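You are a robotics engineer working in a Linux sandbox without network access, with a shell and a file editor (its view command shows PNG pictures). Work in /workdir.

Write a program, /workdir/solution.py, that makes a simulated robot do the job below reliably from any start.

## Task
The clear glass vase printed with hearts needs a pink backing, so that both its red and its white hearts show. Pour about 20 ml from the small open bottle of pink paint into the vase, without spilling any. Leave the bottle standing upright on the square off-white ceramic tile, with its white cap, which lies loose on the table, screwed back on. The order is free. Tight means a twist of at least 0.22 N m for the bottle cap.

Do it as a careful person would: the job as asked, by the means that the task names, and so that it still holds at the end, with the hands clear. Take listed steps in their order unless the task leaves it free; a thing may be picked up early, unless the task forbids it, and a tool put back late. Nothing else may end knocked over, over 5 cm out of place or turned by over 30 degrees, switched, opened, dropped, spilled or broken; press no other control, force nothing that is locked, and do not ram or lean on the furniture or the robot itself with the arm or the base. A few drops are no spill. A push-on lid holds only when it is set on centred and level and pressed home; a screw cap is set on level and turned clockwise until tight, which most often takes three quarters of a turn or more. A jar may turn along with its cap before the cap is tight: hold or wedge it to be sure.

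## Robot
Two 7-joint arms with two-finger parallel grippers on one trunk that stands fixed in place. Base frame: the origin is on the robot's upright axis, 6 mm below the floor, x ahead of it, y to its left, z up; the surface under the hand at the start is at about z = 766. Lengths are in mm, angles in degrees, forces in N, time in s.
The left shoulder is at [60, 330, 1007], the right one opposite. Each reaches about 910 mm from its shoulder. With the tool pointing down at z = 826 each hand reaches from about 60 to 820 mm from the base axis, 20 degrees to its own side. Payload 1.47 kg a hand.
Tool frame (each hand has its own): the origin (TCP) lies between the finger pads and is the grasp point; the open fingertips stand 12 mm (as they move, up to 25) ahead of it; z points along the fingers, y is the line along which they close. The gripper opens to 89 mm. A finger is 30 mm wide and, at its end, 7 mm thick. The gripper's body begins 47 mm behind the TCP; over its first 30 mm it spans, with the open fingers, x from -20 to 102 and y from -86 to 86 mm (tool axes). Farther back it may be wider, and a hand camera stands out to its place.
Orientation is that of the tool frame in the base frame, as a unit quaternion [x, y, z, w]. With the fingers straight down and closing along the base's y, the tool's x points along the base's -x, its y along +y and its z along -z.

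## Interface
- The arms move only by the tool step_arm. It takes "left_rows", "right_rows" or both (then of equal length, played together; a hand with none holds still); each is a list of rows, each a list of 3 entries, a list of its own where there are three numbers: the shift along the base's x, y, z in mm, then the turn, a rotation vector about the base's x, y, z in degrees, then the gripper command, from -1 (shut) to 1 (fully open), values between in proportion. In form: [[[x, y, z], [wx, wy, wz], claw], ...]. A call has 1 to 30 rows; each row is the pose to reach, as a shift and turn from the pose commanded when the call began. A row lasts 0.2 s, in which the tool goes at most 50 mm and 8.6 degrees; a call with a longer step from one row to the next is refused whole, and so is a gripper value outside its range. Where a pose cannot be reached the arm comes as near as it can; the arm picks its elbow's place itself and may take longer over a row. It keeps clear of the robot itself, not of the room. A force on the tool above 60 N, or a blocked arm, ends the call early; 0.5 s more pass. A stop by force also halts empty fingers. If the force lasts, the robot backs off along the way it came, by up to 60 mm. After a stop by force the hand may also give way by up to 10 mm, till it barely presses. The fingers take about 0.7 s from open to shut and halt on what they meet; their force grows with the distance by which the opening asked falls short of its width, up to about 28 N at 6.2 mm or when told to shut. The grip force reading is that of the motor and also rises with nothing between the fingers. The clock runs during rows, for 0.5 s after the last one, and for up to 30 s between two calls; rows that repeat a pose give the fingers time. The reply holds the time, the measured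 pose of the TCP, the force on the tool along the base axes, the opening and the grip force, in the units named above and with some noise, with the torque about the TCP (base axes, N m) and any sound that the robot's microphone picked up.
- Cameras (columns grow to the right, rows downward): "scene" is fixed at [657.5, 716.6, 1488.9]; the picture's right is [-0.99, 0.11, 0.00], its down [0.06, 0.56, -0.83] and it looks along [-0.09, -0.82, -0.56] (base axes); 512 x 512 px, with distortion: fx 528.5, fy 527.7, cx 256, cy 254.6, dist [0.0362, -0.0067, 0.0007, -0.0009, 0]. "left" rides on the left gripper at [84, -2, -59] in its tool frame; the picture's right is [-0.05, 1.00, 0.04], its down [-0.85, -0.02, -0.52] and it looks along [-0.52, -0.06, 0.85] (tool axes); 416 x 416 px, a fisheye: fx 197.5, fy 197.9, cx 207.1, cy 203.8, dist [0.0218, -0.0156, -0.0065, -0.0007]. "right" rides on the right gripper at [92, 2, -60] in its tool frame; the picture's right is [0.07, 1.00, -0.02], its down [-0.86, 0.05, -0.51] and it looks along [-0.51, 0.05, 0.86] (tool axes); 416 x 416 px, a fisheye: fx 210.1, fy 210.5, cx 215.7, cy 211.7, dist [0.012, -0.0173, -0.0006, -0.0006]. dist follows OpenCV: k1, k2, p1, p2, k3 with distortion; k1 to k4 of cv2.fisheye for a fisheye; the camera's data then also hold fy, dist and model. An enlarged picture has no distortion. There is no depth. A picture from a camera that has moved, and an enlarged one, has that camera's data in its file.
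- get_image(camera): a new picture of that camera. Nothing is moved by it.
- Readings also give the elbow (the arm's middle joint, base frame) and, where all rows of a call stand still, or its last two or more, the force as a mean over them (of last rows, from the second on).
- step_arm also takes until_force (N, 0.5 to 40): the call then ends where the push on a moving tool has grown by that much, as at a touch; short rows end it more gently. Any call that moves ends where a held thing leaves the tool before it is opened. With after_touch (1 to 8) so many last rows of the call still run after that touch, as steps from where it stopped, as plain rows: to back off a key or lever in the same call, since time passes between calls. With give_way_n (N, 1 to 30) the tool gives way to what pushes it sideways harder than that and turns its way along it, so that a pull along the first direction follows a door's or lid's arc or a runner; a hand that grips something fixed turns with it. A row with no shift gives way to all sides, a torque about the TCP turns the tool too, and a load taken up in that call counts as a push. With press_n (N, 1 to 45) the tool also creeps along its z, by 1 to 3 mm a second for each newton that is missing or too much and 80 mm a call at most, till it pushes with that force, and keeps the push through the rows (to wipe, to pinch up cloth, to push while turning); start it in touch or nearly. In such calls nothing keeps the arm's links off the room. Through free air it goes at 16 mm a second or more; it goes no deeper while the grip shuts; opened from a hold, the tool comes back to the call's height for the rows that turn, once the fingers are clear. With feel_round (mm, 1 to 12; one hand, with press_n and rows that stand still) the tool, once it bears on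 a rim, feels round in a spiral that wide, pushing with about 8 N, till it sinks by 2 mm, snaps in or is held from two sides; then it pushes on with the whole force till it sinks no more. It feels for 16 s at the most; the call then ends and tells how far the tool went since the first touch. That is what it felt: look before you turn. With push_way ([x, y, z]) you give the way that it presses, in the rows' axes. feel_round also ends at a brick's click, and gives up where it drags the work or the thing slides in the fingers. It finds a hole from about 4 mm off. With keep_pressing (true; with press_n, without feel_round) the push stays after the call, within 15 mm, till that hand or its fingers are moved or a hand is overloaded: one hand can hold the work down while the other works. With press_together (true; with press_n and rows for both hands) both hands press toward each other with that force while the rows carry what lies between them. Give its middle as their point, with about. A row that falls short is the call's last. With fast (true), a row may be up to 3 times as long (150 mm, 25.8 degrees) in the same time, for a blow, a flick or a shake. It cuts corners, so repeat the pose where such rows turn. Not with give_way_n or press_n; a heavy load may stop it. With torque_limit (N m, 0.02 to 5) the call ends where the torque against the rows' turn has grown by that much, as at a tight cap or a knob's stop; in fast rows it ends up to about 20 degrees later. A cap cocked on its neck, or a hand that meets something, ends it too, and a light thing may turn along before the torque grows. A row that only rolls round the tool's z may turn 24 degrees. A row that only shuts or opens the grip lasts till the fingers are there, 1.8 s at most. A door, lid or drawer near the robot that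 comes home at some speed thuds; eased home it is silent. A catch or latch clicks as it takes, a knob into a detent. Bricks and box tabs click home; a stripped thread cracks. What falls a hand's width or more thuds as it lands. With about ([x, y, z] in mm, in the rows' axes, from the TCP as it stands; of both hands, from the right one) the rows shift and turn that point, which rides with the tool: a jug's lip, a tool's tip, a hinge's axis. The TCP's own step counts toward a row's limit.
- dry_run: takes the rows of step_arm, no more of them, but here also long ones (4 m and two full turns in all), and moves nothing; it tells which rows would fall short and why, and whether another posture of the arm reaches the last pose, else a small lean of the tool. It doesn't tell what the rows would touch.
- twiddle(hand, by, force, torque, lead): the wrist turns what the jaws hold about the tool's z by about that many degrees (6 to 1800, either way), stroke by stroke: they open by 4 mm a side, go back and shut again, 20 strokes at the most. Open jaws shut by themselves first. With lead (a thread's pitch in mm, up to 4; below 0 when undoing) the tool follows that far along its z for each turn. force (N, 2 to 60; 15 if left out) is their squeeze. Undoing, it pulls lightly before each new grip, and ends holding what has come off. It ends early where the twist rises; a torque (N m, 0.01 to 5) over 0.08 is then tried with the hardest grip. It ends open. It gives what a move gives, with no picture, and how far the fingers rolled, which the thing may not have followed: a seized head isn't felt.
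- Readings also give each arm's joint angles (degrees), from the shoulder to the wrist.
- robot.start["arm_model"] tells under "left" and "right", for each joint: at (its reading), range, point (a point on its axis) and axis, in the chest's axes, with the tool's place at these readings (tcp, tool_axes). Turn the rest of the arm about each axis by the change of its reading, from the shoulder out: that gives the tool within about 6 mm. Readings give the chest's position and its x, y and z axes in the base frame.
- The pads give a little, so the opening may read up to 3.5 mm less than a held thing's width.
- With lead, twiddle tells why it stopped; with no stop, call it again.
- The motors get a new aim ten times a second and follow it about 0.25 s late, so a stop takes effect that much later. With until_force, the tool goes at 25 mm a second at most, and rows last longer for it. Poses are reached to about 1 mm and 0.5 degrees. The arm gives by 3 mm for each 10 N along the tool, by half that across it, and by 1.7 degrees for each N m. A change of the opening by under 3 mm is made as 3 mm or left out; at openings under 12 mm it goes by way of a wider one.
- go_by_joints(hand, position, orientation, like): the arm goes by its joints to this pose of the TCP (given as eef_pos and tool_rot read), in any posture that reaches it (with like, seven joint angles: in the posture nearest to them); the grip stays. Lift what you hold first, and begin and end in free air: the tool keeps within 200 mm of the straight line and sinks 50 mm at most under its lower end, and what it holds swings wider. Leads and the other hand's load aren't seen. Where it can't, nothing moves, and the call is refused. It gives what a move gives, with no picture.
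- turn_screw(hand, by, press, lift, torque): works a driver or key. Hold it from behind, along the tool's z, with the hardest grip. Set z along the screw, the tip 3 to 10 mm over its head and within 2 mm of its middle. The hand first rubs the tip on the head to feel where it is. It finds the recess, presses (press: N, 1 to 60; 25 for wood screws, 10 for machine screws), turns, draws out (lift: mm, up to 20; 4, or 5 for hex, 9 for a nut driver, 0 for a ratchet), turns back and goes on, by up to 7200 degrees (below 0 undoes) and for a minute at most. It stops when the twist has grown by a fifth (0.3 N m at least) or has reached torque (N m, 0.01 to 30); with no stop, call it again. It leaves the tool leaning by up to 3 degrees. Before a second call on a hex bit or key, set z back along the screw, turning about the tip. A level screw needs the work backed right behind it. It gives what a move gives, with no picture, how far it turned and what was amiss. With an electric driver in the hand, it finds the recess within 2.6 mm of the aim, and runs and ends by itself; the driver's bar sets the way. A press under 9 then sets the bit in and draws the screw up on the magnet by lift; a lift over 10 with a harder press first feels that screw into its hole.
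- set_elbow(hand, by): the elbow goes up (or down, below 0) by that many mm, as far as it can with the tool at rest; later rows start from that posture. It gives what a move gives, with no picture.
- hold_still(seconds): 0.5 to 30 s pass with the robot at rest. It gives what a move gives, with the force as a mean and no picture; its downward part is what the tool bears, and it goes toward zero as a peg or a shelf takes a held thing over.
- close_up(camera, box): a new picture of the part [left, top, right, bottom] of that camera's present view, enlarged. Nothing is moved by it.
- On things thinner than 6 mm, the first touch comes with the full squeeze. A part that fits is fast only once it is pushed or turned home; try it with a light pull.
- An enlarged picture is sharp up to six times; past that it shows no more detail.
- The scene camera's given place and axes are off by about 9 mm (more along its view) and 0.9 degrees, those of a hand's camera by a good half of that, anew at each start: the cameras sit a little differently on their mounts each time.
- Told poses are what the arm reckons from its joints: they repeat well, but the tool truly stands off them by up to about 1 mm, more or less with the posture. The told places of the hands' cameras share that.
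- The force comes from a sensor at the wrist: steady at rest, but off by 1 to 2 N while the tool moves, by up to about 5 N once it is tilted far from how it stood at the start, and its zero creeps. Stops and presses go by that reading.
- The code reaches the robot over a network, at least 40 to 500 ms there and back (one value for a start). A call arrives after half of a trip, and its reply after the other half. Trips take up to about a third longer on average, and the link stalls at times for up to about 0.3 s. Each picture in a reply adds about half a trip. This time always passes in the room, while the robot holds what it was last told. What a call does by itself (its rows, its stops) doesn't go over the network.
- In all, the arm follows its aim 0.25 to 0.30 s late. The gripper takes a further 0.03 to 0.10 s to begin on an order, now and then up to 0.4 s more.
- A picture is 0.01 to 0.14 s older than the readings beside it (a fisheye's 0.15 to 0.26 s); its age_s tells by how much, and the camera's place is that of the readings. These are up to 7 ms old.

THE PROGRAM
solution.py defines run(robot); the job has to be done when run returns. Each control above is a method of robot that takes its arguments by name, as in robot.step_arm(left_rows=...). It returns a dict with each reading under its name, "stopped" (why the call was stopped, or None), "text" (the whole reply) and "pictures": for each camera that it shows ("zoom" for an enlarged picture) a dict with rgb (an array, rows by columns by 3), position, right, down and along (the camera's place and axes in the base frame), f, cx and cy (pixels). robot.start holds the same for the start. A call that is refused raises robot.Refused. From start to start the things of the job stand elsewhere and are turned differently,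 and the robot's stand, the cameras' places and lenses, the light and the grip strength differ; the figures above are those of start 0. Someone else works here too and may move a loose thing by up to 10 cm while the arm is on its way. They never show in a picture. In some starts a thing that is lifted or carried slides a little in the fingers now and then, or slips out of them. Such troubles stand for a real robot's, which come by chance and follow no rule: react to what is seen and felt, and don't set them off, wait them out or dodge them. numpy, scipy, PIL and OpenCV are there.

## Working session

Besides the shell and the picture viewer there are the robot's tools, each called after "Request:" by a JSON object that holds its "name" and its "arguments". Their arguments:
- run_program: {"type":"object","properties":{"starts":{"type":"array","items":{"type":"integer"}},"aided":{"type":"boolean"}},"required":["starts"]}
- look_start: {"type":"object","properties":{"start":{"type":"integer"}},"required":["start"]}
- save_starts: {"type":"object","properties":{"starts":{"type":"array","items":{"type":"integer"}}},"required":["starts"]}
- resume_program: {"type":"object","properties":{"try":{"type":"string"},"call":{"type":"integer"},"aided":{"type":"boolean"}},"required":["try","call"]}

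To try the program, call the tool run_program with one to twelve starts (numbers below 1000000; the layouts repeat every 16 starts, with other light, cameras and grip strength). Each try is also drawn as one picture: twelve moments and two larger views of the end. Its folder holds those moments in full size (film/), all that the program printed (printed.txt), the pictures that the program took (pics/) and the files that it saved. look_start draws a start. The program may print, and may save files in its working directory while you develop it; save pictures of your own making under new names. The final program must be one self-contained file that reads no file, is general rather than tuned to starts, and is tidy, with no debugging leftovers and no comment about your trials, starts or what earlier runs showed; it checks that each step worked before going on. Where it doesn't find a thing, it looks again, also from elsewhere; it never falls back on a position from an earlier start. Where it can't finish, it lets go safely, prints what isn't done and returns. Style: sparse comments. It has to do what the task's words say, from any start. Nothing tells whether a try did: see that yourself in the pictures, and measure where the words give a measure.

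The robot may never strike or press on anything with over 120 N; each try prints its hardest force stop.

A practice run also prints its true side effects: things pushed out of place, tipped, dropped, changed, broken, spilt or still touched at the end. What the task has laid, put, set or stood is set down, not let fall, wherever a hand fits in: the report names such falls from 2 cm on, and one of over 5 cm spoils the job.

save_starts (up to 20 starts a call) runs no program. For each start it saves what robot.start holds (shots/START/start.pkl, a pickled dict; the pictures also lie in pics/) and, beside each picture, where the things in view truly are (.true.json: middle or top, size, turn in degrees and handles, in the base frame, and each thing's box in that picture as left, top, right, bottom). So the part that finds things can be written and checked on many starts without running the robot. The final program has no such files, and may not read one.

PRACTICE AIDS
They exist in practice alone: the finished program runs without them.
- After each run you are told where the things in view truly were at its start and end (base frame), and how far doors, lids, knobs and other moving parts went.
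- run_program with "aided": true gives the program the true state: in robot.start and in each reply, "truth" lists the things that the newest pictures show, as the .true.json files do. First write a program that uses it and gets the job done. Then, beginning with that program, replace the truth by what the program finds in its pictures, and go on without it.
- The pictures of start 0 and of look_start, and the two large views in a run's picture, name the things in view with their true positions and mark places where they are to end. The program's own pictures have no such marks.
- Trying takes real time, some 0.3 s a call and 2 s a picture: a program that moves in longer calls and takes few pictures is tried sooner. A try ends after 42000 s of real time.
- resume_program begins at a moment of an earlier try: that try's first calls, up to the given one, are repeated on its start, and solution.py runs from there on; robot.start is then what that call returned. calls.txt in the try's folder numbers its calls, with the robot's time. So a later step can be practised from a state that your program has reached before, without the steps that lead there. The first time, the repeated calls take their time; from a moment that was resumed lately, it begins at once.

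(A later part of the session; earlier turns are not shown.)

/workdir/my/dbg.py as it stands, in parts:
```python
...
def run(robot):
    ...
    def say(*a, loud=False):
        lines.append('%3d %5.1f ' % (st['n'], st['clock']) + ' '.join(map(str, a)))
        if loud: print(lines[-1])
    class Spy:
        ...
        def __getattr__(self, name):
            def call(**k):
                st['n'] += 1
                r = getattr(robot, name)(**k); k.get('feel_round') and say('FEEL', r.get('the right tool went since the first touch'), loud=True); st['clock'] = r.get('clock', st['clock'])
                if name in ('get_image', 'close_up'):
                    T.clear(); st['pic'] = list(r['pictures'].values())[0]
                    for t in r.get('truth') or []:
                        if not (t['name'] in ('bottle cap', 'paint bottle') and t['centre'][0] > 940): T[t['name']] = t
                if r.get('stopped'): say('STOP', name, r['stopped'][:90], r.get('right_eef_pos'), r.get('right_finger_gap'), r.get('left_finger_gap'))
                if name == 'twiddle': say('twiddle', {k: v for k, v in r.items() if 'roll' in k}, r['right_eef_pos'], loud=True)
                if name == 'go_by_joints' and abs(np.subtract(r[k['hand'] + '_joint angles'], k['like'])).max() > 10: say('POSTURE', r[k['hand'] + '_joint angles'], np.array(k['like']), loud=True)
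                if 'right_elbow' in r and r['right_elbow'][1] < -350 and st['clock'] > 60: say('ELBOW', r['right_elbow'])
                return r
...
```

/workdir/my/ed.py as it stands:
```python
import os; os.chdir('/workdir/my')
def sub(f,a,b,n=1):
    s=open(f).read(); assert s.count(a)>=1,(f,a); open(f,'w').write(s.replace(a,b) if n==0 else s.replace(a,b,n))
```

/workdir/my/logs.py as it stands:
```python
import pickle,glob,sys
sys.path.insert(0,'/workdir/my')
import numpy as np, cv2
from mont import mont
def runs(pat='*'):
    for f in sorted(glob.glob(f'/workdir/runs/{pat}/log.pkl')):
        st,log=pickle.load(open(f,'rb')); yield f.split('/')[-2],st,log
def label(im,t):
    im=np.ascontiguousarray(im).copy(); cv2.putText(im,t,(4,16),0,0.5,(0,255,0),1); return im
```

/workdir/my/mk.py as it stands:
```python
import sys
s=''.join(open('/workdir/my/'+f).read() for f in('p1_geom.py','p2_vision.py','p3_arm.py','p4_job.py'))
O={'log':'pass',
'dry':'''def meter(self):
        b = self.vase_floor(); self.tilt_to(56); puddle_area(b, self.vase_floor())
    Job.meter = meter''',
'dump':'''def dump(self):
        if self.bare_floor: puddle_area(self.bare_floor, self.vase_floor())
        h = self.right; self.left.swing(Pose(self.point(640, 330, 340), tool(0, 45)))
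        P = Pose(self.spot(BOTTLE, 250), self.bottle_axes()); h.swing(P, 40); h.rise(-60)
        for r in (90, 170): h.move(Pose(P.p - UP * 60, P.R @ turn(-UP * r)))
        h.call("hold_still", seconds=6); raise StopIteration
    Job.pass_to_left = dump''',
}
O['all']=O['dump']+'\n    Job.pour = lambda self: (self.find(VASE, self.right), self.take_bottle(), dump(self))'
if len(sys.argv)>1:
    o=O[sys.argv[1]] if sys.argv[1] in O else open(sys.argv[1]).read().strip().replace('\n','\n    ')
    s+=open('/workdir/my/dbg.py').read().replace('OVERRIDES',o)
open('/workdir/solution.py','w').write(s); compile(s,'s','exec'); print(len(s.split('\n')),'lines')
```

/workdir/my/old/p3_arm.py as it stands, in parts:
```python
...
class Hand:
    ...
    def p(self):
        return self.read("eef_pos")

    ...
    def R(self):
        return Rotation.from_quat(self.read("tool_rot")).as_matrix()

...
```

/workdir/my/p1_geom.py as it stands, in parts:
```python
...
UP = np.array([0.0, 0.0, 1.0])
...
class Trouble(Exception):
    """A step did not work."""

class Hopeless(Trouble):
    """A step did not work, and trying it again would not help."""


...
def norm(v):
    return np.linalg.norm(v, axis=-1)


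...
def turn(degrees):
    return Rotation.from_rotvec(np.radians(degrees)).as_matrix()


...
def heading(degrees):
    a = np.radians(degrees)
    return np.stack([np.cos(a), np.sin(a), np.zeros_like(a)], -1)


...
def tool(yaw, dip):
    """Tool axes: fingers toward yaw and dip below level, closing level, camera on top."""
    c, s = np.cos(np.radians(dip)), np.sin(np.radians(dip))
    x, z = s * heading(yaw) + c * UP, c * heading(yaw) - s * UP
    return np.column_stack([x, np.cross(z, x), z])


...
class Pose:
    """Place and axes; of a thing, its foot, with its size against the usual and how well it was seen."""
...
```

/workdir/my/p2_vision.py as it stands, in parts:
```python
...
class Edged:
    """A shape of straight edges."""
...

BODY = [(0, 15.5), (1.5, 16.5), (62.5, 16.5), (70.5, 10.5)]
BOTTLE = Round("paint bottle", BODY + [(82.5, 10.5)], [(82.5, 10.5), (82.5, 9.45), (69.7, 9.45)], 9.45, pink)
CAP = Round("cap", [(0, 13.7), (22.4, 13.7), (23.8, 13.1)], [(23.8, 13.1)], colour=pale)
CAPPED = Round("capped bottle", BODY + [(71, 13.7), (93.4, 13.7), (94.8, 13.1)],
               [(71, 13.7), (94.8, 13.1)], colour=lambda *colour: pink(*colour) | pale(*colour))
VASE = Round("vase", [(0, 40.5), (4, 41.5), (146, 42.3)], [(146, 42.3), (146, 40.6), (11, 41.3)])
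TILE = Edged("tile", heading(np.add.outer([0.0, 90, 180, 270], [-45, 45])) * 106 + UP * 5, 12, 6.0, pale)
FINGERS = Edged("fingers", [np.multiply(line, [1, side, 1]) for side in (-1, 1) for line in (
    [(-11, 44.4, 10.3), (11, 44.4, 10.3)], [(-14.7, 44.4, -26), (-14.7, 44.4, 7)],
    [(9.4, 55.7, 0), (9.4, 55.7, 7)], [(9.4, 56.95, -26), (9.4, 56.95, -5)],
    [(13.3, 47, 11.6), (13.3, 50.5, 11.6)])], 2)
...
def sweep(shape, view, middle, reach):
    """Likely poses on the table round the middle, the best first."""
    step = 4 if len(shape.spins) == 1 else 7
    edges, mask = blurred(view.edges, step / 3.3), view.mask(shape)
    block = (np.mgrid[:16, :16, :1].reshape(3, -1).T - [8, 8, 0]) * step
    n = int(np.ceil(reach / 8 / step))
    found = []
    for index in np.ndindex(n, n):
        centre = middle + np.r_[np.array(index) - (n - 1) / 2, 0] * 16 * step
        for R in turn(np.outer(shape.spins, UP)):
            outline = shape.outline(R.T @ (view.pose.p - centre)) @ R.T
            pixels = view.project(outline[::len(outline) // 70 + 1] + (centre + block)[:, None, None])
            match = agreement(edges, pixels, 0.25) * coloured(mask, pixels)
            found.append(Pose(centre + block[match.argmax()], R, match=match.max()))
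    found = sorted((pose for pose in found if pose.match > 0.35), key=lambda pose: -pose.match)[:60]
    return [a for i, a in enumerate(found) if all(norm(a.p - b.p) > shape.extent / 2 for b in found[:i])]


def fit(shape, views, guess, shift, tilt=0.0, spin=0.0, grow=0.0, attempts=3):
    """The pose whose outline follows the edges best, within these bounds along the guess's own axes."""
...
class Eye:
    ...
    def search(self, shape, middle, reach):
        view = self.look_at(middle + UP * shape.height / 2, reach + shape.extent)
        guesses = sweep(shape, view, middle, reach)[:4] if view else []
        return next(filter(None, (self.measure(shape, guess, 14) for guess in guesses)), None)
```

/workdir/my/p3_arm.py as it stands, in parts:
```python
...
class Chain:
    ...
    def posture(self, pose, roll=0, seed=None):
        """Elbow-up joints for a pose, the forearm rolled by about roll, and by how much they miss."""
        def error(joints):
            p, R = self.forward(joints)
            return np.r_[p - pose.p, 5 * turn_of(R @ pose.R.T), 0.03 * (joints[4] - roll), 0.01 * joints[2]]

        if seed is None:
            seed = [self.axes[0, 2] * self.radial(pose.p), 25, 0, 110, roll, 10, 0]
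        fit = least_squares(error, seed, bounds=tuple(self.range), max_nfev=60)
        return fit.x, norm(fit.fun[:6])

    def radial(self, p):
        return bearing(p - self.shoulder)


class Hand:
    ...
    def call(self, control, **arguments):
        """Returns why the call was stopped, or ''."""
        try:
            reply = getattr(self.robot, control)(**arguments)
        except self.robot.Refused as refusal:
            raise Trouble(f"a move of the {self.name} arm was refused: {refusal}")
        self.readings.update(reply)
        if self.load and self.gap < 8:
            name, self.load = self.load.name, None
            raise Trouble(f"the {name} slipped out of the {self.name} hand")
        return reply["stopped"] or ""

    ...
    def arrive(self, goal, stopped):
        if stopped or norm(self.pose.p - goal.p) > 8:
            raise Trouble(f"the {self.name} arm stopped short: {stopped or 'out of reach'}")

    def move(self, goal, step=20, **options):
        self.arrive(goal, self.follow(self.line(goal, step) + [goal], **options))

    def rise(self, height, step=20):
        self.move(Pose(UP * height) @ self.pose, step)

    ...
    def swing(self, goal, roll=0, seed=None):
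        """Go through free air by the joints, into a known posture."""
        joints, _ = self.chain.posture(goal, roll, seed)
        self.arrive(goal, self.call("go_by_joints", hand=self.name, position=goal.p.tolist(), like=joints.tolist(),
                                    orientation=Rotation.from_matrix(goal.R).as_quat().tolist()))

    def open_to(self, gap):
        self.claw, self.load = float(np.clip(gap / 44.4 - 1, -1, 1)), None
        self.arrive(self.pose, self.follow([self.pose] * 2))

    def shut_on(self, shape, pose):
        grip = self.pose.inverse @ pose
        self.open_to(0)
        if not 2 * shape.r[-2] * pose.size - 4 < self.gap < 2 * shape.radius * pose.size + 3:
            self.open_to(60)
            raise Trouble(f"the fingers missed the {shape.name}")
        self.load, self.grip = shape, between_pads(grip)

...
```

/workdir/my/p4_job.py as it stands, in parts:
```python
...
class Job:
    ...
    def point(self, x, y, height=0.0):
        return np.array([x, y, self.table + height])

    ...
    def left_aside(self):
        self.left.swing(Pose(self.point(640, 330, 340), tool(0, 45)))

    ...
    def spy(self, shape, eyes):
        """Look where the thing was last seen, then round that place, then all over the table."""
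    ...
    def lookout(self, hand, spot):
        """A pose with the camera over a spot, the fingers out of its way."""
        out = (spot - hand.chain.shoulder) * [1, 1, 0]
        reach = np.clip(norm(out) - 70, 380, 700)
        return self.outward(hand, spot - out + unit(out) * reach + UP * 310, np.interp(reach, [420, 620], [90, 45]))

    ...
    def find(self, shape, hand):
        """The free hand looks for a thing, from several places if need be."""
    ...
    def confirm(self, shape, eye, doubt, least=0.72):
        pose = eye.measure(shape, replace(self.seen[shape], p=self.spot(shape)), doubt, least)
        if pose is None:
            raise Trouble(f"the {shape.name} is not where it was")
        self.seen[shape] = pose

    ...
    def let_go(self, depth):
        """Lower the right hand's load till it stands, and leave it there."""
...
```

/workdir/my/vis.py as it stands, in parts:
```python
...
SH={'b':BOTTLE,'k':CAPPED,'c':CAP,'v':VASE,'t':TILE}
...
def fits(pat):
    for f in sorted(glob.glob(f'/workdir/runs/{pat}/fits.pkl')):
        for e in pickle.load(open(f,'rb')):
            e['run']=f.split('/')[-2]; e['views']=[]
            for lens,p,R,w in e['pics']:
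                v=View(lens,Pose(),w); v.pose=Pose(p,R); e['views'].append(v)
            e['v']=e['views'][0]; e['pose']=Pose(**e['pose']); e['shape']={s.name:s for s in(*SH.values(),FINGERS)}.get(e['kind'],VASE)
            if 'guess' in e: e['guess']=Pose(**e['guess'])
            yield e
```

```bash
cd /workdir/my && python - <<'E'
from ed import sub
f='p3_arm.py'
sub('p1_geom.py','''class Hopeless''','''class NoWay(Trouble):
    """The robot refused a move."""


class Hopeless''')
sub(f,'raise Trouble(f"a move of the','raise NoWay(f"a move of the')
sub(f,'''        """Go through free air by the joints, into a known posture."""
        joints, _ = self.chain.posture(goal, roll, seed)
        self.arrive(goal, self.call("go_by_joints", hand=self.name, position=goal.p.tolist(), like=joints.tolist(),
                                    orientation=Rotation.from_matrix(goal.R).as_quat().tolist()))
''','''        """Go through free air by the joints, into a known posture; if refused, half of the way straight."""
        way = dict(hand=self.name, position=goal.p.tolist(), like=self.chain.posture(goal, roll, seed).tolist(),
                   orientation=Rotation.from_matrix(goal.R).as_quat().tolist())
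        for _ in range(2):
            with suppress(NoWay):
                return self.arrive(goal, self.call("go_by_joints", **way))
            line = self.line(goal, 20)
            self.move(line[len(line) // 2])
        self.arrive(goal, self.call("go_by_joints", **way))
''')
sub(f,'''by about roll, and by how much they miss."""''','''by about roll."""''')
sub(f,'''        fit = least_squares(error, seed, bounds=tuple(self.range), max_nfev=60)
        return fit.x, norm(fit.fun[:6])
''','''        return least_squares(error, seed, bounds=tuple(self.range), max_nfev=60).x
''')
sub('dbg.py',"                r = getattr(robot, name)(**k); k.get","                try: r = getattr(robot, name)(**k)\n                except robot.Refused: st['n'] -= 1; say('REFUSED', name, k.get('hand'), np.array(k.get('position')), loud=True); raise\n                k.get")
E
python mk.py log
```

```text
1056 lines
```

Request:
{"name": "run_program", "arguments": {"starts": [200,201,202,203,204,205,206,207]}}

```text
start 200: the program ran to its end; ended at 316 s after 168 calls; force stops 0; side effects: none; picture: runs/019_start200/film.png
truly, at the start (base frame, mm): paint bottle middle [689.0, -251.0, 797.0], turned 70.0 degrees; heart print vase middle [851.0, -256.0, 829.0], turned -118.0 degrees; ceramic tile middle [608.0, -9.0, 759.0], turned -126.0 degrees
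truly, at the end (base frame, mm): paint bottle middle [606.0, -8.0, 803.0], turned 89.0 degrees; heart print vase middle [851.0, -256.0, 829.0], turned -118.0 degrees; ceramic tile middle [608.0, -9.0, 759.0], turned -126.0 degrees; bottle cap middle [606.0, -8.0, 845.0], turned 176.0 degrees; teaspoon middle [720.0, 178.0, 763.0], turned -4.0 degrees; white paper strip middle [468.0, 461.0, 756.0], its own corners [[431.0, 607.0, 756.0], [383.0, 337.0, 756.0], [506.0, 315.0, 756.0], [554.0, 586.0, 756.0]], 100% lying open; white paper sheet middle [750.0, 316.0, 756.0], its own corners [[616.0, 431.0, 756.0], [605.0, 215.0, 756.0], [883.0, 201.0, 756.0], [895.0, 416.0, 756.0]], 100% lying open; gem bowl middle [854.0, 83.0, 795.0], turned -54.0 degrees; sponge middle [703.0, 497.0, 772.0]; LED tea light middle [963.0, 13.0, 773.0], turned -95.0 degrees
truly, parts that move: butterfly box flap turns from 0 (shut) to 95 (open) degrees: -0 at the start, -0 to -0 on the way, -0 at the end; bead case lid turns from 0 (shut) to 130 (open) degrees: -0 at the start, -0 to -0 on the way, -0 at the end; butterfly box lid turns from 0 (shut) to 115 (open) degrees: -0 at the start, -0 to -0 on the way, -0 at the end; rose print box flap turns from 0 (shut) to 95 (open) degrees: 0 at the start, 0 to 0 on the way, 0 at the end; rose print box lid turns from 0 (shut) to 115 (open) degrees: -0 at the start, -0 to -0 on the way, -0 at the end
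 66 105.2 puddle 8.7 kept 32.0 tilt 80.8 []
 71 112.8 puddle 19.2 kept 28.0 tilt 83.3 [35.7]
 76 120.6 puddle 28.1 kept 24.0 tilt 85.3 [35.7 36.3]
 81 128.3 puddle 35.6 kept 20.0 tilt 87.9 [35.7 36.3 36.1]
 86 135.8 puddle 38.9 kept 16.0 tilt 90.0 [35.7 36.3 36.1 35.3]
129 215.1 FEEL [-2.5, 1.8, -7.4]
130 259.4 twiddle {'fingers rolled': 453.0} [575.1, -56.3, 1052.6]
Done.
real 1672 clock 315.1 calls 168

start 201: the program ran to its end; ended at 289 s after 174 calls; force stops 0; side effects: none; picture: runs/019_start201/film.png
truly, at the start (base frame, mm): paint bottle middle [715.0, 37.0, 811.0], turned -62.0 degrees; heart print vase middle [902.0, -82.0, 842.0], turned 86.0 degrees; ceramic tile middle [523.0, 122.0, 773.0], turned -80.0 degrees; bottle cap middle [502.0, -98.0, 782.0], turned -44.0 degrees; string art plaque middle [679.0, -291.0, 923.0], turned 180.0 degrees
truly, at the end (base frame, mm): paint bottle middle [524.0, 121.0, 817.0], turned -53.0 degrees; heart print vase middle [902.0, -82.0, 842.0], turned 86.0 degrees; ceramic tile middle [523.0, 122.0, 773.0], turned -80.0 degrees; bottle cap middle [524.0, 121.0, 859.0], turned -134.0 degrees; teaspoon middle [578.0, 353.0, 777.0], turned 3.0 degrees; white paper sheet middle [621.0, 499.0, 770.0], its own corners [[465.0, 582.0, 770.0], [502.0, 369.0, 770.0], [777.0, 416.0, 770.0], [740.0, 629.0, 770.0]], 100% lying open; sponge middle [536.0, 665.0, 786.0]; gem bowl middle [781.0, 265.0, 809.0], turned -77.0 degrees; white paper strip middle [315.0, 578.0, 770.0], its own corners [[245.0, 712.0, 770.0], [259.0, 438.0, 770.0], [384.0, 444.0, 770.0], [370.0, 719.0, 770.0]], 100% lying open; paint dish middle [855.0, 433.0, 783.0], turned -69.0 degrees; flat back gem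 middle [719.0, 679.0, 777.0], turned 145.0 degrees; flat back gem middle [740.0, 663.0, 777.0], turned -40.0 degrees; flat back gem middle [723.0, 705.0, 777.0], turned 108.0 degrees; gem tray middle [744.0, 690.0, 776.0], turned -83.0 degrees; large wooden heart middle [851.0, 536.0, 773.0], turned -25.0 degrees; LED tea light middle [874.0, 337.0, 787.0], turned -32.0 degrees
truly, parts that move: butterfly box flap turns from 0 (shut) to 95 (open) degrees: -0 at the start, -0 to -0 on the way, -0 at the end; butterfly box lid turns from 0 (shut) to 115 (open) degrees: -0 at the start, -0 to -0 on the way, -0 at the end; bead case lid turns from 0 (shut) to 130 (open) degrees: -0 at the start, -0 to -0 on the way, -0 at the end; rose print box flap turns from 0 (shut) to 95 (open) degrees: 0 at the start, 0 to 0 on the way, 0 at the end; rose print box lid turns from 0 (shut) to 115 (open) degrees: -0 at the start, -0 to -0 on the way, -0 at the end
 73  98.5 puddle 11.5 kept 24.0 tilt 85.3 []
 78 105.3 puddle 23.6 kept 20.0 tilt 87.9 [29.]
 83 111.9 puddle 33.9 kept 16.0 tilt 89.8 [29.  30.1]
 88 119.0 puddle 38.4 kept 12.0 tilt 93.7 [29.  30.1 30.6]
 93 125.9 puddle 45.1 kept 9.6 tilt 96.3 [29.  30.1 30.6 28.5]
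136 237.0 twiddle {'fingers rolled': 457.0} [575.5, -57.7, 1070.0]
Done.
real 1286 clock 288.6 calls 174

start 202: the program ran to its end; ended at 312 s after 176 calls; force stops 0; side effects: none; picture: runs/019_start202/film.png
truly, at the start (base frame, mm): paint bottle middle [767.0, -179.0, 804.0], turned 29.0 degrees; heart print vase middle [658.0, -31.0, 835.0], turned -115.0 degrees; ceramic tile middle [506.0, -10.0, 765.0], turned 92.0 degrees; bottle cap middle [442.0, -180.0, 774.0], turned -78.0 degrees; string art plaque middle [594.0, -411.0, 924.0], turned 173.0 degrees
truly, at the end (base frame, mm): paint bottle middle [506.0, -5.0, 810.0], turned 46.0 degrees; heart print vase middle [658.0, -31.0, 835.0], turned -115.0 degrees; ceramic tile middle [506.0, -10.0, 765.0], turned 92.0 degrees; bottle cap middle [506.0, -5.0, 851.0], turned -172.0 degrees; white paper sheet middle [651.0, 385.0, 762.0], its own corners [[506.0, 487.0, 762.0], [516.0, 271.0, 762.0], [795.0, 283.0, 762.0], [785.0, 499.0, 762.0]], 100% lying open; teaspoon middle [634.0, 245.0, 769.0], turned 2.0 degrees; sponge middle [535.0, 590.0, 778.0]; gem bowl middle [735.0, 159.0, 801.0], turned -76.0 degrees; white paper strip middle [357.0, 503.0, 762.0], its own corners [[305.0, 645.0, 762.0], [284.0, 370.0, 762.0], [408.0, 361.0, 762.0], [430.0, 635.0, 762.0]], 100% lying open; paint dish middle [863.0, 295.0, 776.0], turned -79.0 degrees; large wooden heart middle [860.0, 413.0, 765.0], turned -33.0 degrees; flat back gem middle [765.0, 604.0, 769.0], turned -94.0 degrees; LED tea light middle [834.0, 71.0, 780.0], turned -112.0 degrees; flat back gem middle [765.0, 630.0, 769.0], turned 91.0 degrees; LED tea light middle [888.0, 212.0, 780.0], turned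 -74.0 degrees; butterfly box flap middle [619.0, -367.0, 818.0], turned to -0.0 degrees (shut 0.0, open 95.0)
truly, parts that move: butterfly box flap turns from 0 (shut) to 95 (open) degrees: -0 at the start, -0 to -0 on the way, -0 at the end; butterfly box lid turns from 0 (shut) to 115 (open) degrees: -0 at the start, -0 to -0 on the way, -0 at the end; bead case lid turns from 0 (shut) to 130 (open) degrees: -0 at the start, -0 to -0 on the way, -0 at the end; rose print box flap turns from 0 (shut) to 95 (open) degrees: 0 at the start, 0 to 0 on the way, 0 at the end; rose print box lid turns from 0 (shut) to 115 (open) degrees: -0 at the start, -0 to -0 on the way, -0 at the end
 69 101.2 puddle 11.2 kept 28.0 tilt 83.2 []
 74 108.3 puddle 24.5 kept 24.0 tilt 85.2 [32.8]
 79 115.1 puddle 32.4 kept 20.0 tilt 87.7 [32.8 34.5]
 84 122.4 puddle 38.4 kept 16.0 tilt 89.7 [32.8 34.5 33.9]
 89 129.3 puddle 43.3 kept 13.4 tilt 92.8 [32.8 34.5 33.9 32.5]
 94 136.3 puddle 46.4 kept 12.8 tilt 92.9 [32.8 34.5 33.9 32.5 32. ]
102 156.3 POSTURE [37.5, 1.6, -11.0, 141.5, -4.0, -23.3, 3.3] [ 25.5   1.7   1.7 141.6  -1.8 -23.4   1.2]
137 212.0 FEEL [-1.4, 2.2, -7.0]
138 256.8 twiddle {'fingers rolled': 456.0} [576.3, -56.6, 1060.1]
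142 259.6 SLID left capped bottle [-0.2  0.  -6.1] 1.7
Done.
real 1539 clock 310.9 calls 176

start 203: the program ran to its end; ended at 294 s after 171 calls; force stops 0; side effects: none; picture: runs/019_start203/film.png
truly, at the start (base frame, mm): paint bottle middle [678.0, -253.0, 807.0], turned 60.0 degrees; heart print vase middle [728.0, 27.0, 838.0], turned 60.0 degrees; ceramic tile middle [695.0, -119.0, 768.0], turned -87.0 degrees; bottle cap middle [481.0, -172.0, 777.0], turned -47.0 degrees; string art plaque middle [632.0, -403.0, 921.0], turned -179.0 degrees
truly, at the end (base frame, mm): paint bottle middle [699.0, -127.0, 813.0], turned 91.0 degrees; heart print vase middle [728.0, 27.0, 838.0], turned 60.0 degrees; ceramic tile middle [695.0, -119.0, 768.0], turned -87.0 degrees; bottle cap middle [699.0, -127.0, 854.0], turned -143.0 degrees; teaspoon middle [654.0, 238.0, 772.0], turned 24.0 degrees; gem bowl middle [774.0, 159.0, 804.0], turned -122.0 degrees; paint brush middle [707.0, -304.0, 769.0], turned 9.0 degrees; string art plaque middle [632.0, -403.0, 921.0], turned -179.0 degrees; butterfly box flap middle [651.0, -356.0, 821.0], turned to -0.0 degrees (shut 0.0, open 95.0); butterfly box lid middle [661.0, -429.0, 851.0], turned to -0.0 degrees (shut 0.0, open 115.0); round bead case middle [824.0, -457.0, 905.0], turned -90.0 degrees; white paper sheet middle [681.0, 401.0, 765.0], its own corners [[535.0, 501.0, 765.0], [547.0, 285.0, 765.0], [826.0, 300.0, 765.0], [814.0, 516.0, 765.0]], 100% lying open; nozzle cap middle [1002.0, -299.0, 875.0], turned -126.0 degrees; butterfly box middle [661.0, -428.0, 807.0], turned -172.0 degrees; bead case lid middle [824.0, -480.0, 923.0], turned to -0.0 degrees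 (shut 0.0, open 130.0); rose print box flap middle [964.0, -357.0, 838.0], turned to 0.0 degrees (shut 0.0, open 95.0)
truly, parts that move: butterfly box flap turns from 0 (shut) to 95 (open) degrees: -0 at the start, -0 to -0 on the way, -0 at the end; butterfly box lid turns from 0 (shut) to 115 (open) degrees: -0 at the start, -0 to -0 on the way, -0 at the end; bead case lid turns from 0 (shut) to 130 (open) degrees: -0 at the start, -0 to -0 on the way, -0 at the end; rose print box flap turns from 0 (shut) to 95 (open) degrees: 0 at the start, 0 to 0 on the way, 0 at the end; rose print box lid turns from 0 (shut) to 115 (open) degrees: -0 at the start, -0 to -0 on the way, -0 at the end
 69  93.1 puddle 10.8 kept 28.0 tilt 83.3 []
 74  99.5 puddle 22.4 kept 24.0 tilt 85.4 [32.6]
 79 106.0 puddle 31.0 kept 20.0 tilt 87.9 [32.6 33.6]
 84 112.6 puddle 37.9 kept 16.0 tilt 90.0 [32.6 33.6 33.3]
 89 119.2 puddle 41.7 kept 13.0 tilt 92.8 [32.6 33.6 33.3 32.3]
132 191.3 FEEL [-0.3, -2.5, -7.9]
133 241.0 twiddle {'fingers rolled': 453.0} [575.7, -59.9, 1059.9]
Done.
real 1459 clock 292.9 calls 171

start 204: the program ran to its end; ended at 300 s after 175 calls; force stops 0; side effects: none; picture: runs/019_start204/film.png
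truly, at the start (base frame, mm): paint bottle middle [537.0, 11.0, 797.0], turned -72.0 degrees; heart print vase middle [894.0, 32.0, 828.0], turned 10.0 degrees; ceramic tile middle [688.0, -26.0, 758.0], turned -126.0 degrees; bottle cap middle [472.0, -157.0, 767.0], turned -67.0 degrees; string art plaque middle [604.0, -384.0, 917.0], turned 167.0 degrees
truly, at the end (base frame, mm): paint bottle middle [687.0, -28.0, 803.0], turned -80.0 degrees; heart print vase middle [894.0, 32.0, 828.0], turned 10.0 degrees; ceramic tile middle [688.0, -26.0, 758.0], turned -126.0 degrees; bottle cap middle [687.0, -28.0, 844.0], turned -161.0 degrees; teaspoon middle [670.0, 251.0, 762.0], turned 0.0 degrees; gem bowl middle [766.0, 158.0, 794.0], turned -144.0 degrees; white paper sheet middle [690.0, 391.0, 755.0], its own corners [[548.0, 496.0, 755.0], [553.0, 280.0, 755.0], [832.0, 286.0, 755.0], [827.0, 502.0, 755.0]], 100% lying open; LED tea light middle [933.0, 116.0, 773.0], turned -81.0 degrees; butterfly box flap middle [634.0, -344.0, 811.0], turned to -0.0 degrees (shut 0.0, open 95.0); string art plaque middle [604.0, -384.0, 917.0], turned 167.0 degrees; paint brush middle [684.0, -318.0, 759.0], turned -5.0 degrees; LED tea light middle [908.0, 197.0, 773.0], turned -51.0 degrees; white paper strip middle [398.0, 515.0, 755.0], its own corners [[350.0, 658.0, 755.0], [322.0, 385.0, 755.0], [447.0, 372.0, 755.0], [475.0, 646.0, 755.0]], 100% lying open; butterfly box lid middle [626.0, -418.0, 841.0], turned to -0.0 degrees (shut 0.0, open 115.0); jar lid middle [1020.0, 170.0, 822.0], turned -62.0 degrees; sponge middle [681.0, 560.0, 771.0]
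truly, parts that move: butterfly box flap turns from 0 (shut) to 95 (open) degrees: -0 at the start, -0 to -0 on the way, -0 at the end; butterfly box lid turns from 0 (shut) to 115 (open) degrees: -0 at the start, -0 to -0 on the way, -0 at the end; bead case lid turns from 0 (shut) to 130 (open) degrees: -0 at the start, -0 to -0 on the way, -0 at the end
 73 101.6 puddle 10.6 kept 24.0 tilt 85.5 []
 78 108.5 puddle 20.6 kept 20.0 tilt 87.6 [28.6]
 83 115.2 puddle 28.2 kept 16.0 tilt 90.2 [28.6 28.9]
 88 122.1 puddle 36.6 kept 12.0 tilt 93.5 [28.6 28.9 28.1]
 93 129.0 puddle 44.7 kept 8.3 tilt 97.7 [28.6 28.9 28.1 27.8]
136 202.3 FEEL [-1.9, 2.4, -7.2]
137 247.6 twiddle {'fingers rolled': 459.0} [574.5, -56.3, 1051.5]
Done.
real 1431 clock 298.8 calls 175

start 205: the program ran to its end; ended at 357 s after 174 calls; force stops 0; side effects: none; picture: runs/019_start205/film.png
truly, at the start (base frame, mm): paint bottle middle [655.0, -160.0, 809.0], turned -19.0 degrees; heart print vase middle [821.0, -106.0, 840.0], turned 48.0 degrees; ceramic tile middle [552.0, 87.0, 770.0], turned 167.0 degrees; string art plaque middle [605.0, -410.0, 924.0], turned 167.0 degrees; bottle cap middle [460.0, -161.0, 779.0], turned -57.0 degrees; butterfly box lid middle [627.0, -442.0, 853.0], turned to -0.0 degrees (shut 0.0, open 115.0); butterfly box flap middle [634.0, -369.0, 823.0], turned to -0.0 degrees (shut 0.0, open 95.0)
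truly, at the end (base frame, mm): paint bottle middle [555.0, 86.0, 815.0], turned 2.0 degrees; heart print vase middle [821.0, -106.0, 840.0], turned 48.0 degrees; ceramic tile middle [552.0, 87.0, 770.0], turned 167.0 degrees; bottle cap middle [555.0, 86.0, 857.0], turned -145.0 degrees; white paper strip middle [438.0, 518.0, 768.0], its own corners [[399.0, 664.0, 768.0], [353.0, 393.0, 768.0], [476.0, 371.0, 768.0], [522.0, 643.0, 768.0]], 100% lying open; sponge middle [679.0, 588.0, 784.0]; white paper sheet middle [720.0, 374.0, 768.0], its own corners [[585.0, 488.0, 768.0], [575.0, 272.0, 768.0], [854.0, 259.0, 768.0], [864.0, 475.0, 768.0]], 100% lying open; teaspoon middle [676.0, 219.0, 774.0], turned 5.0 degrees; gem bowl middle [803.0, 154.0, 807.0], turned -96.0 degrees; plywood gift tag middle [668.0, 705.0, 769.0], turned -96.0 degrees; LED tea light middle [882.0, 65.0, 785.0], turned -89.0 degrees; plywood gift tag middle [778.0, 704.0, 769.0], turned -90.0 degrees; flat back gem middle [880.0, 577.0, 774.0], turned 120.0 degrees; flat back gem middle [892.0, 554.0, 774.0], turned -65.0 degrees; flat back gem middle [894.0, 599.0, 774.0], turned 83.0 degrees
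truly, parts that move: butterfly box lid turns from 0 (shut) to 115 (open) degrees: -0 at the start, -0 to -0 on the way, -0 at the end; butterfly box flap turns from 0 (shut) to 95 (open) degrees: -0 at the start, -0 to -0 on the way, -0 at the end; rose print box flap turns from 0 (shut) to 95 (open) degrees: 0 at the start, 0 to 0 on the way, 0 at the end; bead case lid turns from 0 (shut) to 130 (open) degrees: -0 at the start, -0 to -0 on the way, -0 at the end
 73 124.8 puddle 15.0 kept 24.0 tilt 85.5 []
 78 133.3 puddle 27.0 kept 20.0 tilt 87.8 [30.4]
 83 142.1 puddle 35.9 kept 16.0 tilt 90.3 [30.4 31.6]
 88 150.9 puddle 42.4 kept 12.0 tilt 93.8 [30.4 31.6 31.5]
 93 159.6 puddle 46.7 kept 10.9 tilt 95.1 [30.4 31.6 31.5 30.2]
136 247.4 FEEL [-2.3, 0.7, -7.3]
137 292.3 twiddle {'fingers rolled': 452.0} [576.2, -58.6, 1062.9]
Done.
real 1690 clock 355.6 calls 174

start 206: the program ran to its end; ended at 292 s after 172 calls; force stops 0; side effects: none; picture: runs/019_start206/film.png
truly, at the start (base frame, mm): paint bottle middle [641.0, -275.0, 803.0], turned 102.0 degrees; heart print vase middle [861.0, -295.0, 834.0], turned 1.0 degrees; ceramic tile middle [562.0, -55.0, 764.0], turned -71.0 degrees; string art plaque middle [617.0, -430.0, 921.0], turned 168.0 degrees; easel strut middle [609.0, -469.0, 897.0], turned to 45.2 degrees (shut 0.0, open 45.0)
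truly, at the end (base frame, mm): paint bottle middle [563.0, -53.0, 809.0], turned 120.0 degrees; heart print vase middle [861.0, -295.0, 834.0], turned 1.0 degrees; ceramic tile middle [562.0, -55.0, 764.0], turned -71.0 degrees; bottle cap middle [563.0, -53.0, 851.0], turned 148.0 degrees; teaspoon middle [654.0, 204.0, 768.0], turned -13.0 degrees; white paper sheet middle [719.0, 355.0, 762.0], its own corners [[583.0, 467.0, 762.0], [577.0, 251.0, 762.0], [855.0, 242.0, 762.0], [862.0, 458.0, 762.0]], 100% lying open; gem bowl middle [806.0, 137.0, 801.0], turned -95.0 degrees; white paper strip middle [435.0, 494.0, 762.0], its own corners [[394.0, 639.0, 762.0], [352.0, 368.0, 762.0], [476.0, 349.0, 762.0], [518.0, 620.0, 762.0]], 100% lying open; sponge middle [669.0, 534.0, 778.0]; string art plaque middle [617.0, -430.0, 921.0], turned 168.0 degrees; butterfly box flap middle [646.0, -389.0, 817.0], turned to -0.0 degrees (shut 0.0, open 95.0); paint brush middle [681.0, -353.0, 765.0], turned -9.0 degrees; paint dish middle [918.0, 249.0, 775.0], turned -102.0 degrees; butterfly box lid middle [640.0, -463.0, 847.0], turned to -0.0 degrees (shut 0.0, open 115.0)
truly, parts that move: easel strut turns from 0 (shut) to 45 (open) degrees: 45.2 at the start, 45.2 to 45.2 on the way, 45.2 at the end; butterfly box flap turns from 0 (shut) to 95 (open) degrees: -0 at the start, -0 to -0 on the way, -0 at the end; butterfly box lid turns from 0 (shut) to 115 (open) degrees: -0 at the start, -0 to -0 on the way, -0 at the end; bead case lid turns from 0 (shut) to 130 (open) degrees: -0 at the start, -0 to -0 on the way, -0 at the end; rose print box flap turns from 0 (shut) to 95 (open) degrees: 0 at the start, 0 to 0 on the way, 0 at the end; rose print box lid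 turns from 0 (shut) to 115 (open) degrees: -0 at the start, -0 to -0 on the way, -0 at the end
 65  91.1 puddle 5.6 kept 32.0 tilt 80.6 []
 70  97.5 puddle 14.3 kept 28.0 tilt 83.5 [34.4]
 75 104.1 puddle 22.4 kept 24.0 tilt 85.5 [34.4 34.1]
 80 110.9 puddle 30.9 kept 20.0 tilt 87.8 [34.4 34.1 33.6]
 85 117.4 puddle 39.6 kept 16.0 tilt 89.9 [34.4 34.1 33.6 33.3]
 90 123.9 puddle 45.1 kept 13.6 tilt 92.5 [34.4 34.1 33.6 33.3 33. ]
133 196.8 FEEL [-2.5, 0.5, -7.0]
134 240.1 twiddle {'fingers rolled': 449.0} [573.6, -56.2, 1058.8]
Done.
real 1614 clock 290.9 calls 172

start 207: the program ran to its end; ended at 305 s after 189 calls; force stops 0; side effects: none; picture: runs/019_start207/film.png
truly, at the start (base frame, mm): paint bottle middle [704.0, -290.0, 795.0], turned -28.0 degrees; heart print vase middle [865.0, -349.0, 826.0], turned 78.0 degrees; ceramic tile middle [750.0, -137.0, 756.0], turned 125.0 degrees; string art plaque middle [592.0, -445.0, 917.0], turned 159.0 degrees; easel strut middle [577.0, -484.0, 891.0], turned to 45.2 degrees (shut 0.0, open 45.0); butterfly box lid middle [609.0, -481.0, 839.0], turned to -0.0 degrees (shut 0.0, open 115.0)
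truly, at the end (base frame, mm): paint bottle middle [748.0, -135.0, 801.0], turned -21.0 degrees; heart print vase middle [865.0, -349.0, 826.0], turned 78.0 degrees; ceramic tile middle [750.0, -137.0, 756.0], turned 125.0 degrees; bottle cap middle [748.0, -135.0, 842.0], turned 125.0 degrees; teaspoon middle [675.0, 208.0, 760.0], turned -10.0 degrees; gem bowl middle [820.0, 81.0, 792.0], turned -75.0 degrees; white paper sheet middle [712.0, 341.0, 753.0], its own corners [[578.0, 456.0, 753.0], [567.0, 241.0, 753.0], [846.0, 226.0, 753.0], [857.0, 442.0, 753.0]], 100% lying open; paint brush middle [652.0, -358.0, 757.0], turned -17.0 degrees; butterfly box flap middle [627.0, -409.0, 809.0], turned to -0.0 degrees (shut 0.0, open 95.0); nozzle cap middle [956.0, -396.0, 863.0], turned -77.0 degrees; string art plaque middle [592.0, -445.0, 917.0], turned 159.0 degrees; LED tea light middle [942.0, 62.0, 771.0], turned -96.0 degrees; paint dish middle [912.0, 239.0, 767.0], turned -153.0 degrees; glue bottle middle [956.0, -396.0, 805.0], turned -77.0 degrees; rose print box flap middle [913.0, -442.0, 826.0], turned to 0.0 degrees (shut 0.0, open 95.0); jar lid middle [1032.0, 74.0, 820.0], turned -134.0 degrees
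truly, parts that move: easel strut turns from 0 (shut) to 45 (open) degrees: 45.2 at the start, 45.2 to 45.2 on the way, 45.2 at the end; butterfly box lid turns from 0 (shut) to 115 (open) degrees: -0 at the start, -0 to -0 on the way, -0 at the end; butterfly box flap turns from 0 (shut) to 95 (open) degrees: -0 at the start, -0 to -0 on the way, -0 at the end; bead case lid turns from 0 (shut) to 130 (open) degrees: -0 at the start, -0 to -0 on the way, -0 at the end; rose print box flap turns from 0 (shut) to 95 (open) degrees: 0 at the start, 0 to 0 on the way, 0 at the end; rose print box lid turns from 0 (shut) to 115 (open) degrees: -0 at the start, -0 to -0 on the way, -0 at the end
 69  92.6 puddle 9.3 kept 28.0 tilt 83.0 []
 74  98.9 puddle 19.3 kept 24.0 tilt 85.6 [32.]
 79 105.2 puddle 31.1 kept 20.0 tilt 88.1 [32.  32.3]
 84 111.6 puddle 38.7 kept 16.0 tilt 90.0 [32.  32.3 33.4]
 89 118.5 puddle 45.7 kept 12.5 tilt 93.5 [32.  32.3 33.4 32.7]
Trouble: the cap slipped out of the right hand.
151 256.8 twiddle {'fingers rolled': 451.0} [575.9, -58.4, 1051.9]
Done.
real 1450 clock 304.2 calls 189
```

View /workdir/runs/019_start207/film.png

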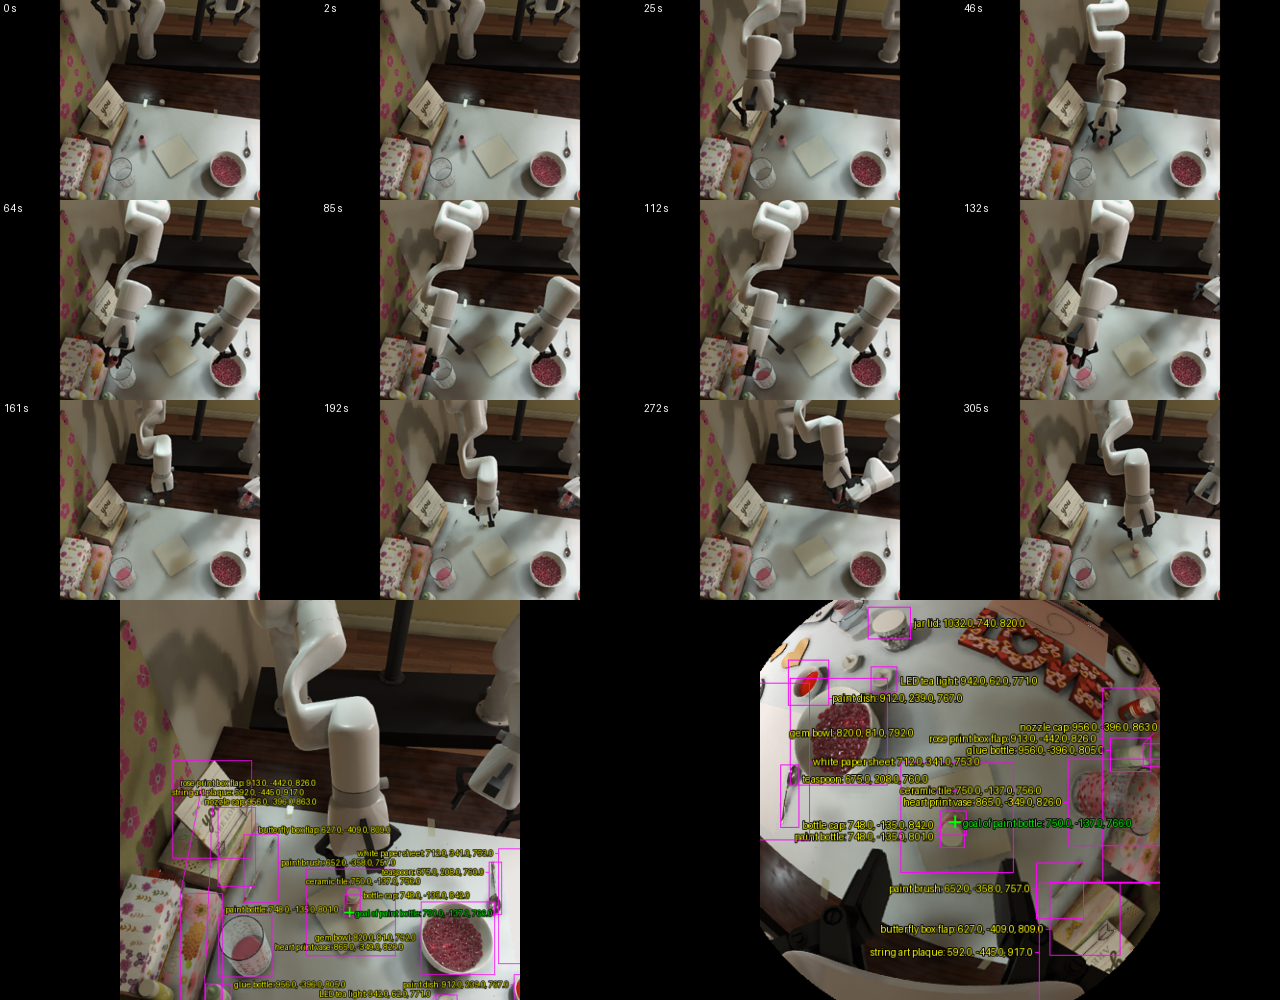

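```bash
cd /workdir/runs; grep -B3 -A9 'left the tool' 019_start207/log.txt | cut -c1-160 | sed 's/tilt 0.0 //'; cd ../my; cat > t15.py <<'E'
from vis import *
import re
from collections import defaultdict
M=defaultdict(list)
for f in sorted(glob.glob('/workdir/runs/%s/log.txt'%sys.argv[1])):
    stage=''
    for l in open(f):
        m=re.search(r'> (pour|pass_to_left|bring_cap|seat_cap|screw_cap|pass_to_right|set_down|survey|pick)',l)
        if m: stage=m[1]
        m=re.search(r'fit (.*?) \S+ (\S+) \[.*match ([0-9.]+)',l)
        if m: M[stage,m[1],m[2]].append(float(m[3]))
        if 'ELBOW' in l: print(f[14:-8],l.strip())
for k,v in M.items(): print(k,len(v),sorted(v)[:6])
E
python t15.py '019*' | tail -24
```

```text
113 160.7 fit cap confirm measure [ 464.3 -210.5  753.1] size 1.003 match 0.99 err
116 166.1 fit cap confirm measure [ 463.4 -210.2  753.1] size 1.003 match 0.92 err
119 171.5 fit cap g see_load [ 463.1 -210.6  813. ] tilt 1.3 size 1.003 match 0.95 err
120 173.9 STOP step_arm stopped in row 9 (right hand): the held thing left the tool; the commanded pose is now the [463.6, -211.0, 954.7] 0.0 32.4
120 173.9 > back_off
122 178.9 > close_bottle
122 178.9 > bring_cap
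123 179.9 > find
125 181.0 fit cap looks measure [ 435.5 -188.   753.1] size 0.921 match 0.32 err
127 181.0 fit cap <genexpr> measure [ 595.1 -186.9  753.1] size 0.988 match 1.00 err
127 181.0 > pick
130 185.6 fit cap confirm measure [ 594.7 -187.7  753.1] size 1.003 match 0.97 err
133 192.2 fit cap confirm measure [ 593.1 -187.2  753.1] size 1.000 match 0.97 err
('survey', 'paint bottle', 'measure') 8 [0.87, 0.87, 0.87, 0.89, 0.89, 0.89]
('survey', 'vase', 'measure') 8 [0.85, 0.86, 0.87, 0.89, 0.93, 0.95]
('survey', 'cap', 'measure') 8 [0.98, 0.98, 0.99, 1.0, 1.0, 1.0]
('survey', 'tile', 'measure') 8 [0.98, 1.0, 1.0, 1.0, 1.0, 1.0]
('survey', 'fingers', 'calibrate') 32 [0.83, 0.87, 0.93, 0.93, 0.94, 0.95]
('pour', 'vase', 'measure') 8 [0.93, 0.93, 0.96, 0.97, 0.97, 0.99]
('pour', 'paint bottle', 'measure') 8 [0.94, 0.96, 0.96, 0.96, 0.97, 0.98]
('pick', 'paint bottle', 'measure') 24 [0.9, 0.92, 0.92, 0.93, 0.93, 0.95]
('pick', 'paint bottle', 'see_load') 157 [0.73, 0.73, 0.73, 0.73, 0.73, 0.74]
('pick', 'vase', 'measure') 24 [0.81, 0.84, 0.85, 0.86, 0.87, 0.87]
('pass_to_left', 'paint bottle', 'see_load') 24 [0.88, 0.88, 0.89, 0.89, 0.89, 0.9]
('bring_cap', 'cap', 'measure') 10 [0.32, 0.92, 0.96, 0.99, 0.99, 1.0]
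('pick', 'cap', 'measure') 27 [0.9, 0.9, 0.9, 0.91, 0.92, 0.93]
('pick', 'cap', 'see_load') 17 [0.89, 0.89, 0.89, 0.9, 0.91, 0.91]
('seat_cap', 'paint bottle', 'see_load') 8 [0.89, 0.91, 0.91, 0.92, 0.92, 0.95]
('seat_cap', 'cap', 'see_load') 16 [0.84, 0.85, 0.9, 0.91, 0.91, 0.91]
('seat_cap', 'paint bottle', 'seat_cap') 8 [0.74, 0.76, 0.76, 0.77, 0.8, 0.8]
('screw_cap', 'capped bottle', 'see_load') 13 [0.82, 0.87, 0.87, 0.88, 0.88, 0.89]
('pass_to_right', 'capped bottle', 'see_load') 33 [0.84, 0.85, 0.85, 0.87, 0.87, 0.88]
('pass_to_right', 'tile', 'measure') 32 [0.83, 0.85, 0.85, 0.85, 0.88, 0.89]
('set_down', 'capped bottle', 'see_load') 25 [0.88, 0.89, 0.89, 0.91, 0.92, 0.92]
('set_down', 'tile', 'measure') 8 [0.79, 0.83, 0.84, 0.85, 0.86, 0.88]
('set_down', 'capped bottle', 'measure') 8 [0.95, 0.97, 0.97, 0.97, 0.98, 0.99]
```

```bash
cd /workdir/my && mkdir -p old/v3 && cp p?_*.py dbg.py mk.py old/v3/ && python - <<'E'
from ed import sub
f='p2_vision.py'
sub(f,'''BODY = [(0, 15.5)''','''class Lying:
    """A round body on its side, its top along x."""

    def __init__(self, body):
        self.name, self.colour, self.extent, self.body = "lying " + body.name, body.colour, body.extent, body
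        self.height, self.spins = 2 * body.radius, np.arange(0, 360, 12.0)
        self.inner = Pose(np.array([-body.height / 2, 0, body.radius]), turn([0, 90, 0]))

    def outline(self, eye):
        return self.body.outline((self.inner.inverse @ Pose(eye)).p) @ self.inner.R.T + self.inner.p


BODY = [(0, 15.5)''')
sub(f,'''TILE = Edged(''','''LYING = {body: Lying(body) for body in (BOTTLE, CAP, CAPPED)}
TILE = Edged(''')
sub(f,'step = 4 if len(shape.spins) == 1 else 7','step = 7 if shape is TILE else 4')
sub('vis.py','(*SH.values(),FINGERS)','(*SH.values(),FINGERS,*LYING.values())')
E
cat > x1.py <<'E'
def exp(self):
    h = self.right; self.table = 756.0; self.left_aside(); self.find(CAP, h)
    spot = self.point(560, -150); yaw = h.chain.radial(spot); shape = CAP
    for k in range(3):
        c = self.spot(shape); R = tool(h.chain.radial(c) if k == 0 else yaw, 108)
        h.open_to(66); h.swing(Pose(c + UP * 200, R))
        for z in (110, 30):
            h.move(Pose(self.spot(shape, z) + heading(yaw) * 6, R), 10, until_force=6); self.confirm(shape, h.eye, 12, 0.3)
        h.shut_on(CAP, self.seen[shape]); h.rise(60, 10); h.rise(120)
        h.swing(Pose(spot + UP * 200, tool(yaw, 30)), 40); h.rise(-150); self.let_go(35)
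        shape = CAP if k == 1 else LYING[CAP]
        self.seen[shape] = Pose(spot + heading(yaw) * 15, turn(UP * (yaw + 180 * (k == 0))))
        self.spy(shape, [h.eye]); self.confirm(shape, h.eye, 6, 0.3)
        h.swing(self.lookout(h, self.spot(shape))); self.confirm(shape, h.eye, 6, 0.3)
    raise StopIteration
Job.pour = exp
E
python mk.py x1.py
```

```text
1084 lines
```

Request:
{"name": "run_program", "arguments": {"starts": [8], "aided": true}}

```text
start 8: the program ran to its end; ended at 143 s after 79 calls; force stops 0; side effects: none; picture: runs/020_start8/film.png
truly, at the start (base frame, mm): paint bottle middle [689.0, -251.0, 797.0], turned 70.0 degrees; heart print vase middle [851.0, -256.0, 829.0], turned -118.0 degrees; ceramic tile middle [608.0, -9.0, 759.0], turned -126.0 degrees; bottle cap middle [500.0, -216.0, 768.0], turned -96.0 degrees
truly, at the end (base frame, mm): paint bottle middle [689.0, -251.0, 797.0], turned 70.0 degrees; heart print vase middle [851.0, -256.0, 829.0], turned -118.0 degrees; ceramic tile middle [608.0, -9.0, 759.0], turned -126.0 degrees; bottle cap middle [576.0, -161.0, 769.0], turned -70.0 degrees; white paper sheet middle [750.0, 316.0, 756.0], its own corners [[616.0, 431.0, 756.0], [605.0, 215.0, 756.0], [883.0, 200.0, 756.0], [895.0, 416.0, 756.0]], 100% lying open; string art plaque middle [625.0, -486.0, 918.0], turned 167.0 degrees; sponge middle [704.0, 497.0, 772.0]; teaspoon middle [720.0, 178.0, 763.0], turned -4.0 degrees; butterfly box flap middle [654.0, -445.0, 812.0], turned to -0.0 degrees (shut 0.0, open 95.0); white paper strip middle [469.0, 461.0, 756.0], its own corners [[431.0, 607.0, 756.0], [383.0, 337.0, 756.0], [506.0, 315.0, 756.0], [554.0, 586.0, 756.0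]], 100% lying open; paint brush middle [694.0, -402.0, 760.0], turned -10.0 degrees; butterfly box lid middle [647.0, -519.0, 842.0], turned to -0.0 degrees (shut 0.0, open 115.0); flat back gem middle [886.0, 469.0, 763.0], turned 132.0 degrees; flat back gem middle [903.0, 449.0, 763.0], turned -53.0 degrees; gem bowl middle [854.0, 83.0, 795.0], turned -54.0 degrees
truly, parts that move: butterfly box flap turns from 0 (shut) to 95 (open) degrees: -0 at the start, -0 to -0 on the way, -0 at the end; butterfly box lid turns from 0 (shut) to 115 (open) degrees: -0 at the start, -0 to -0 on the way, -0 at the end
real 185 clock 143.3 calls 79
```

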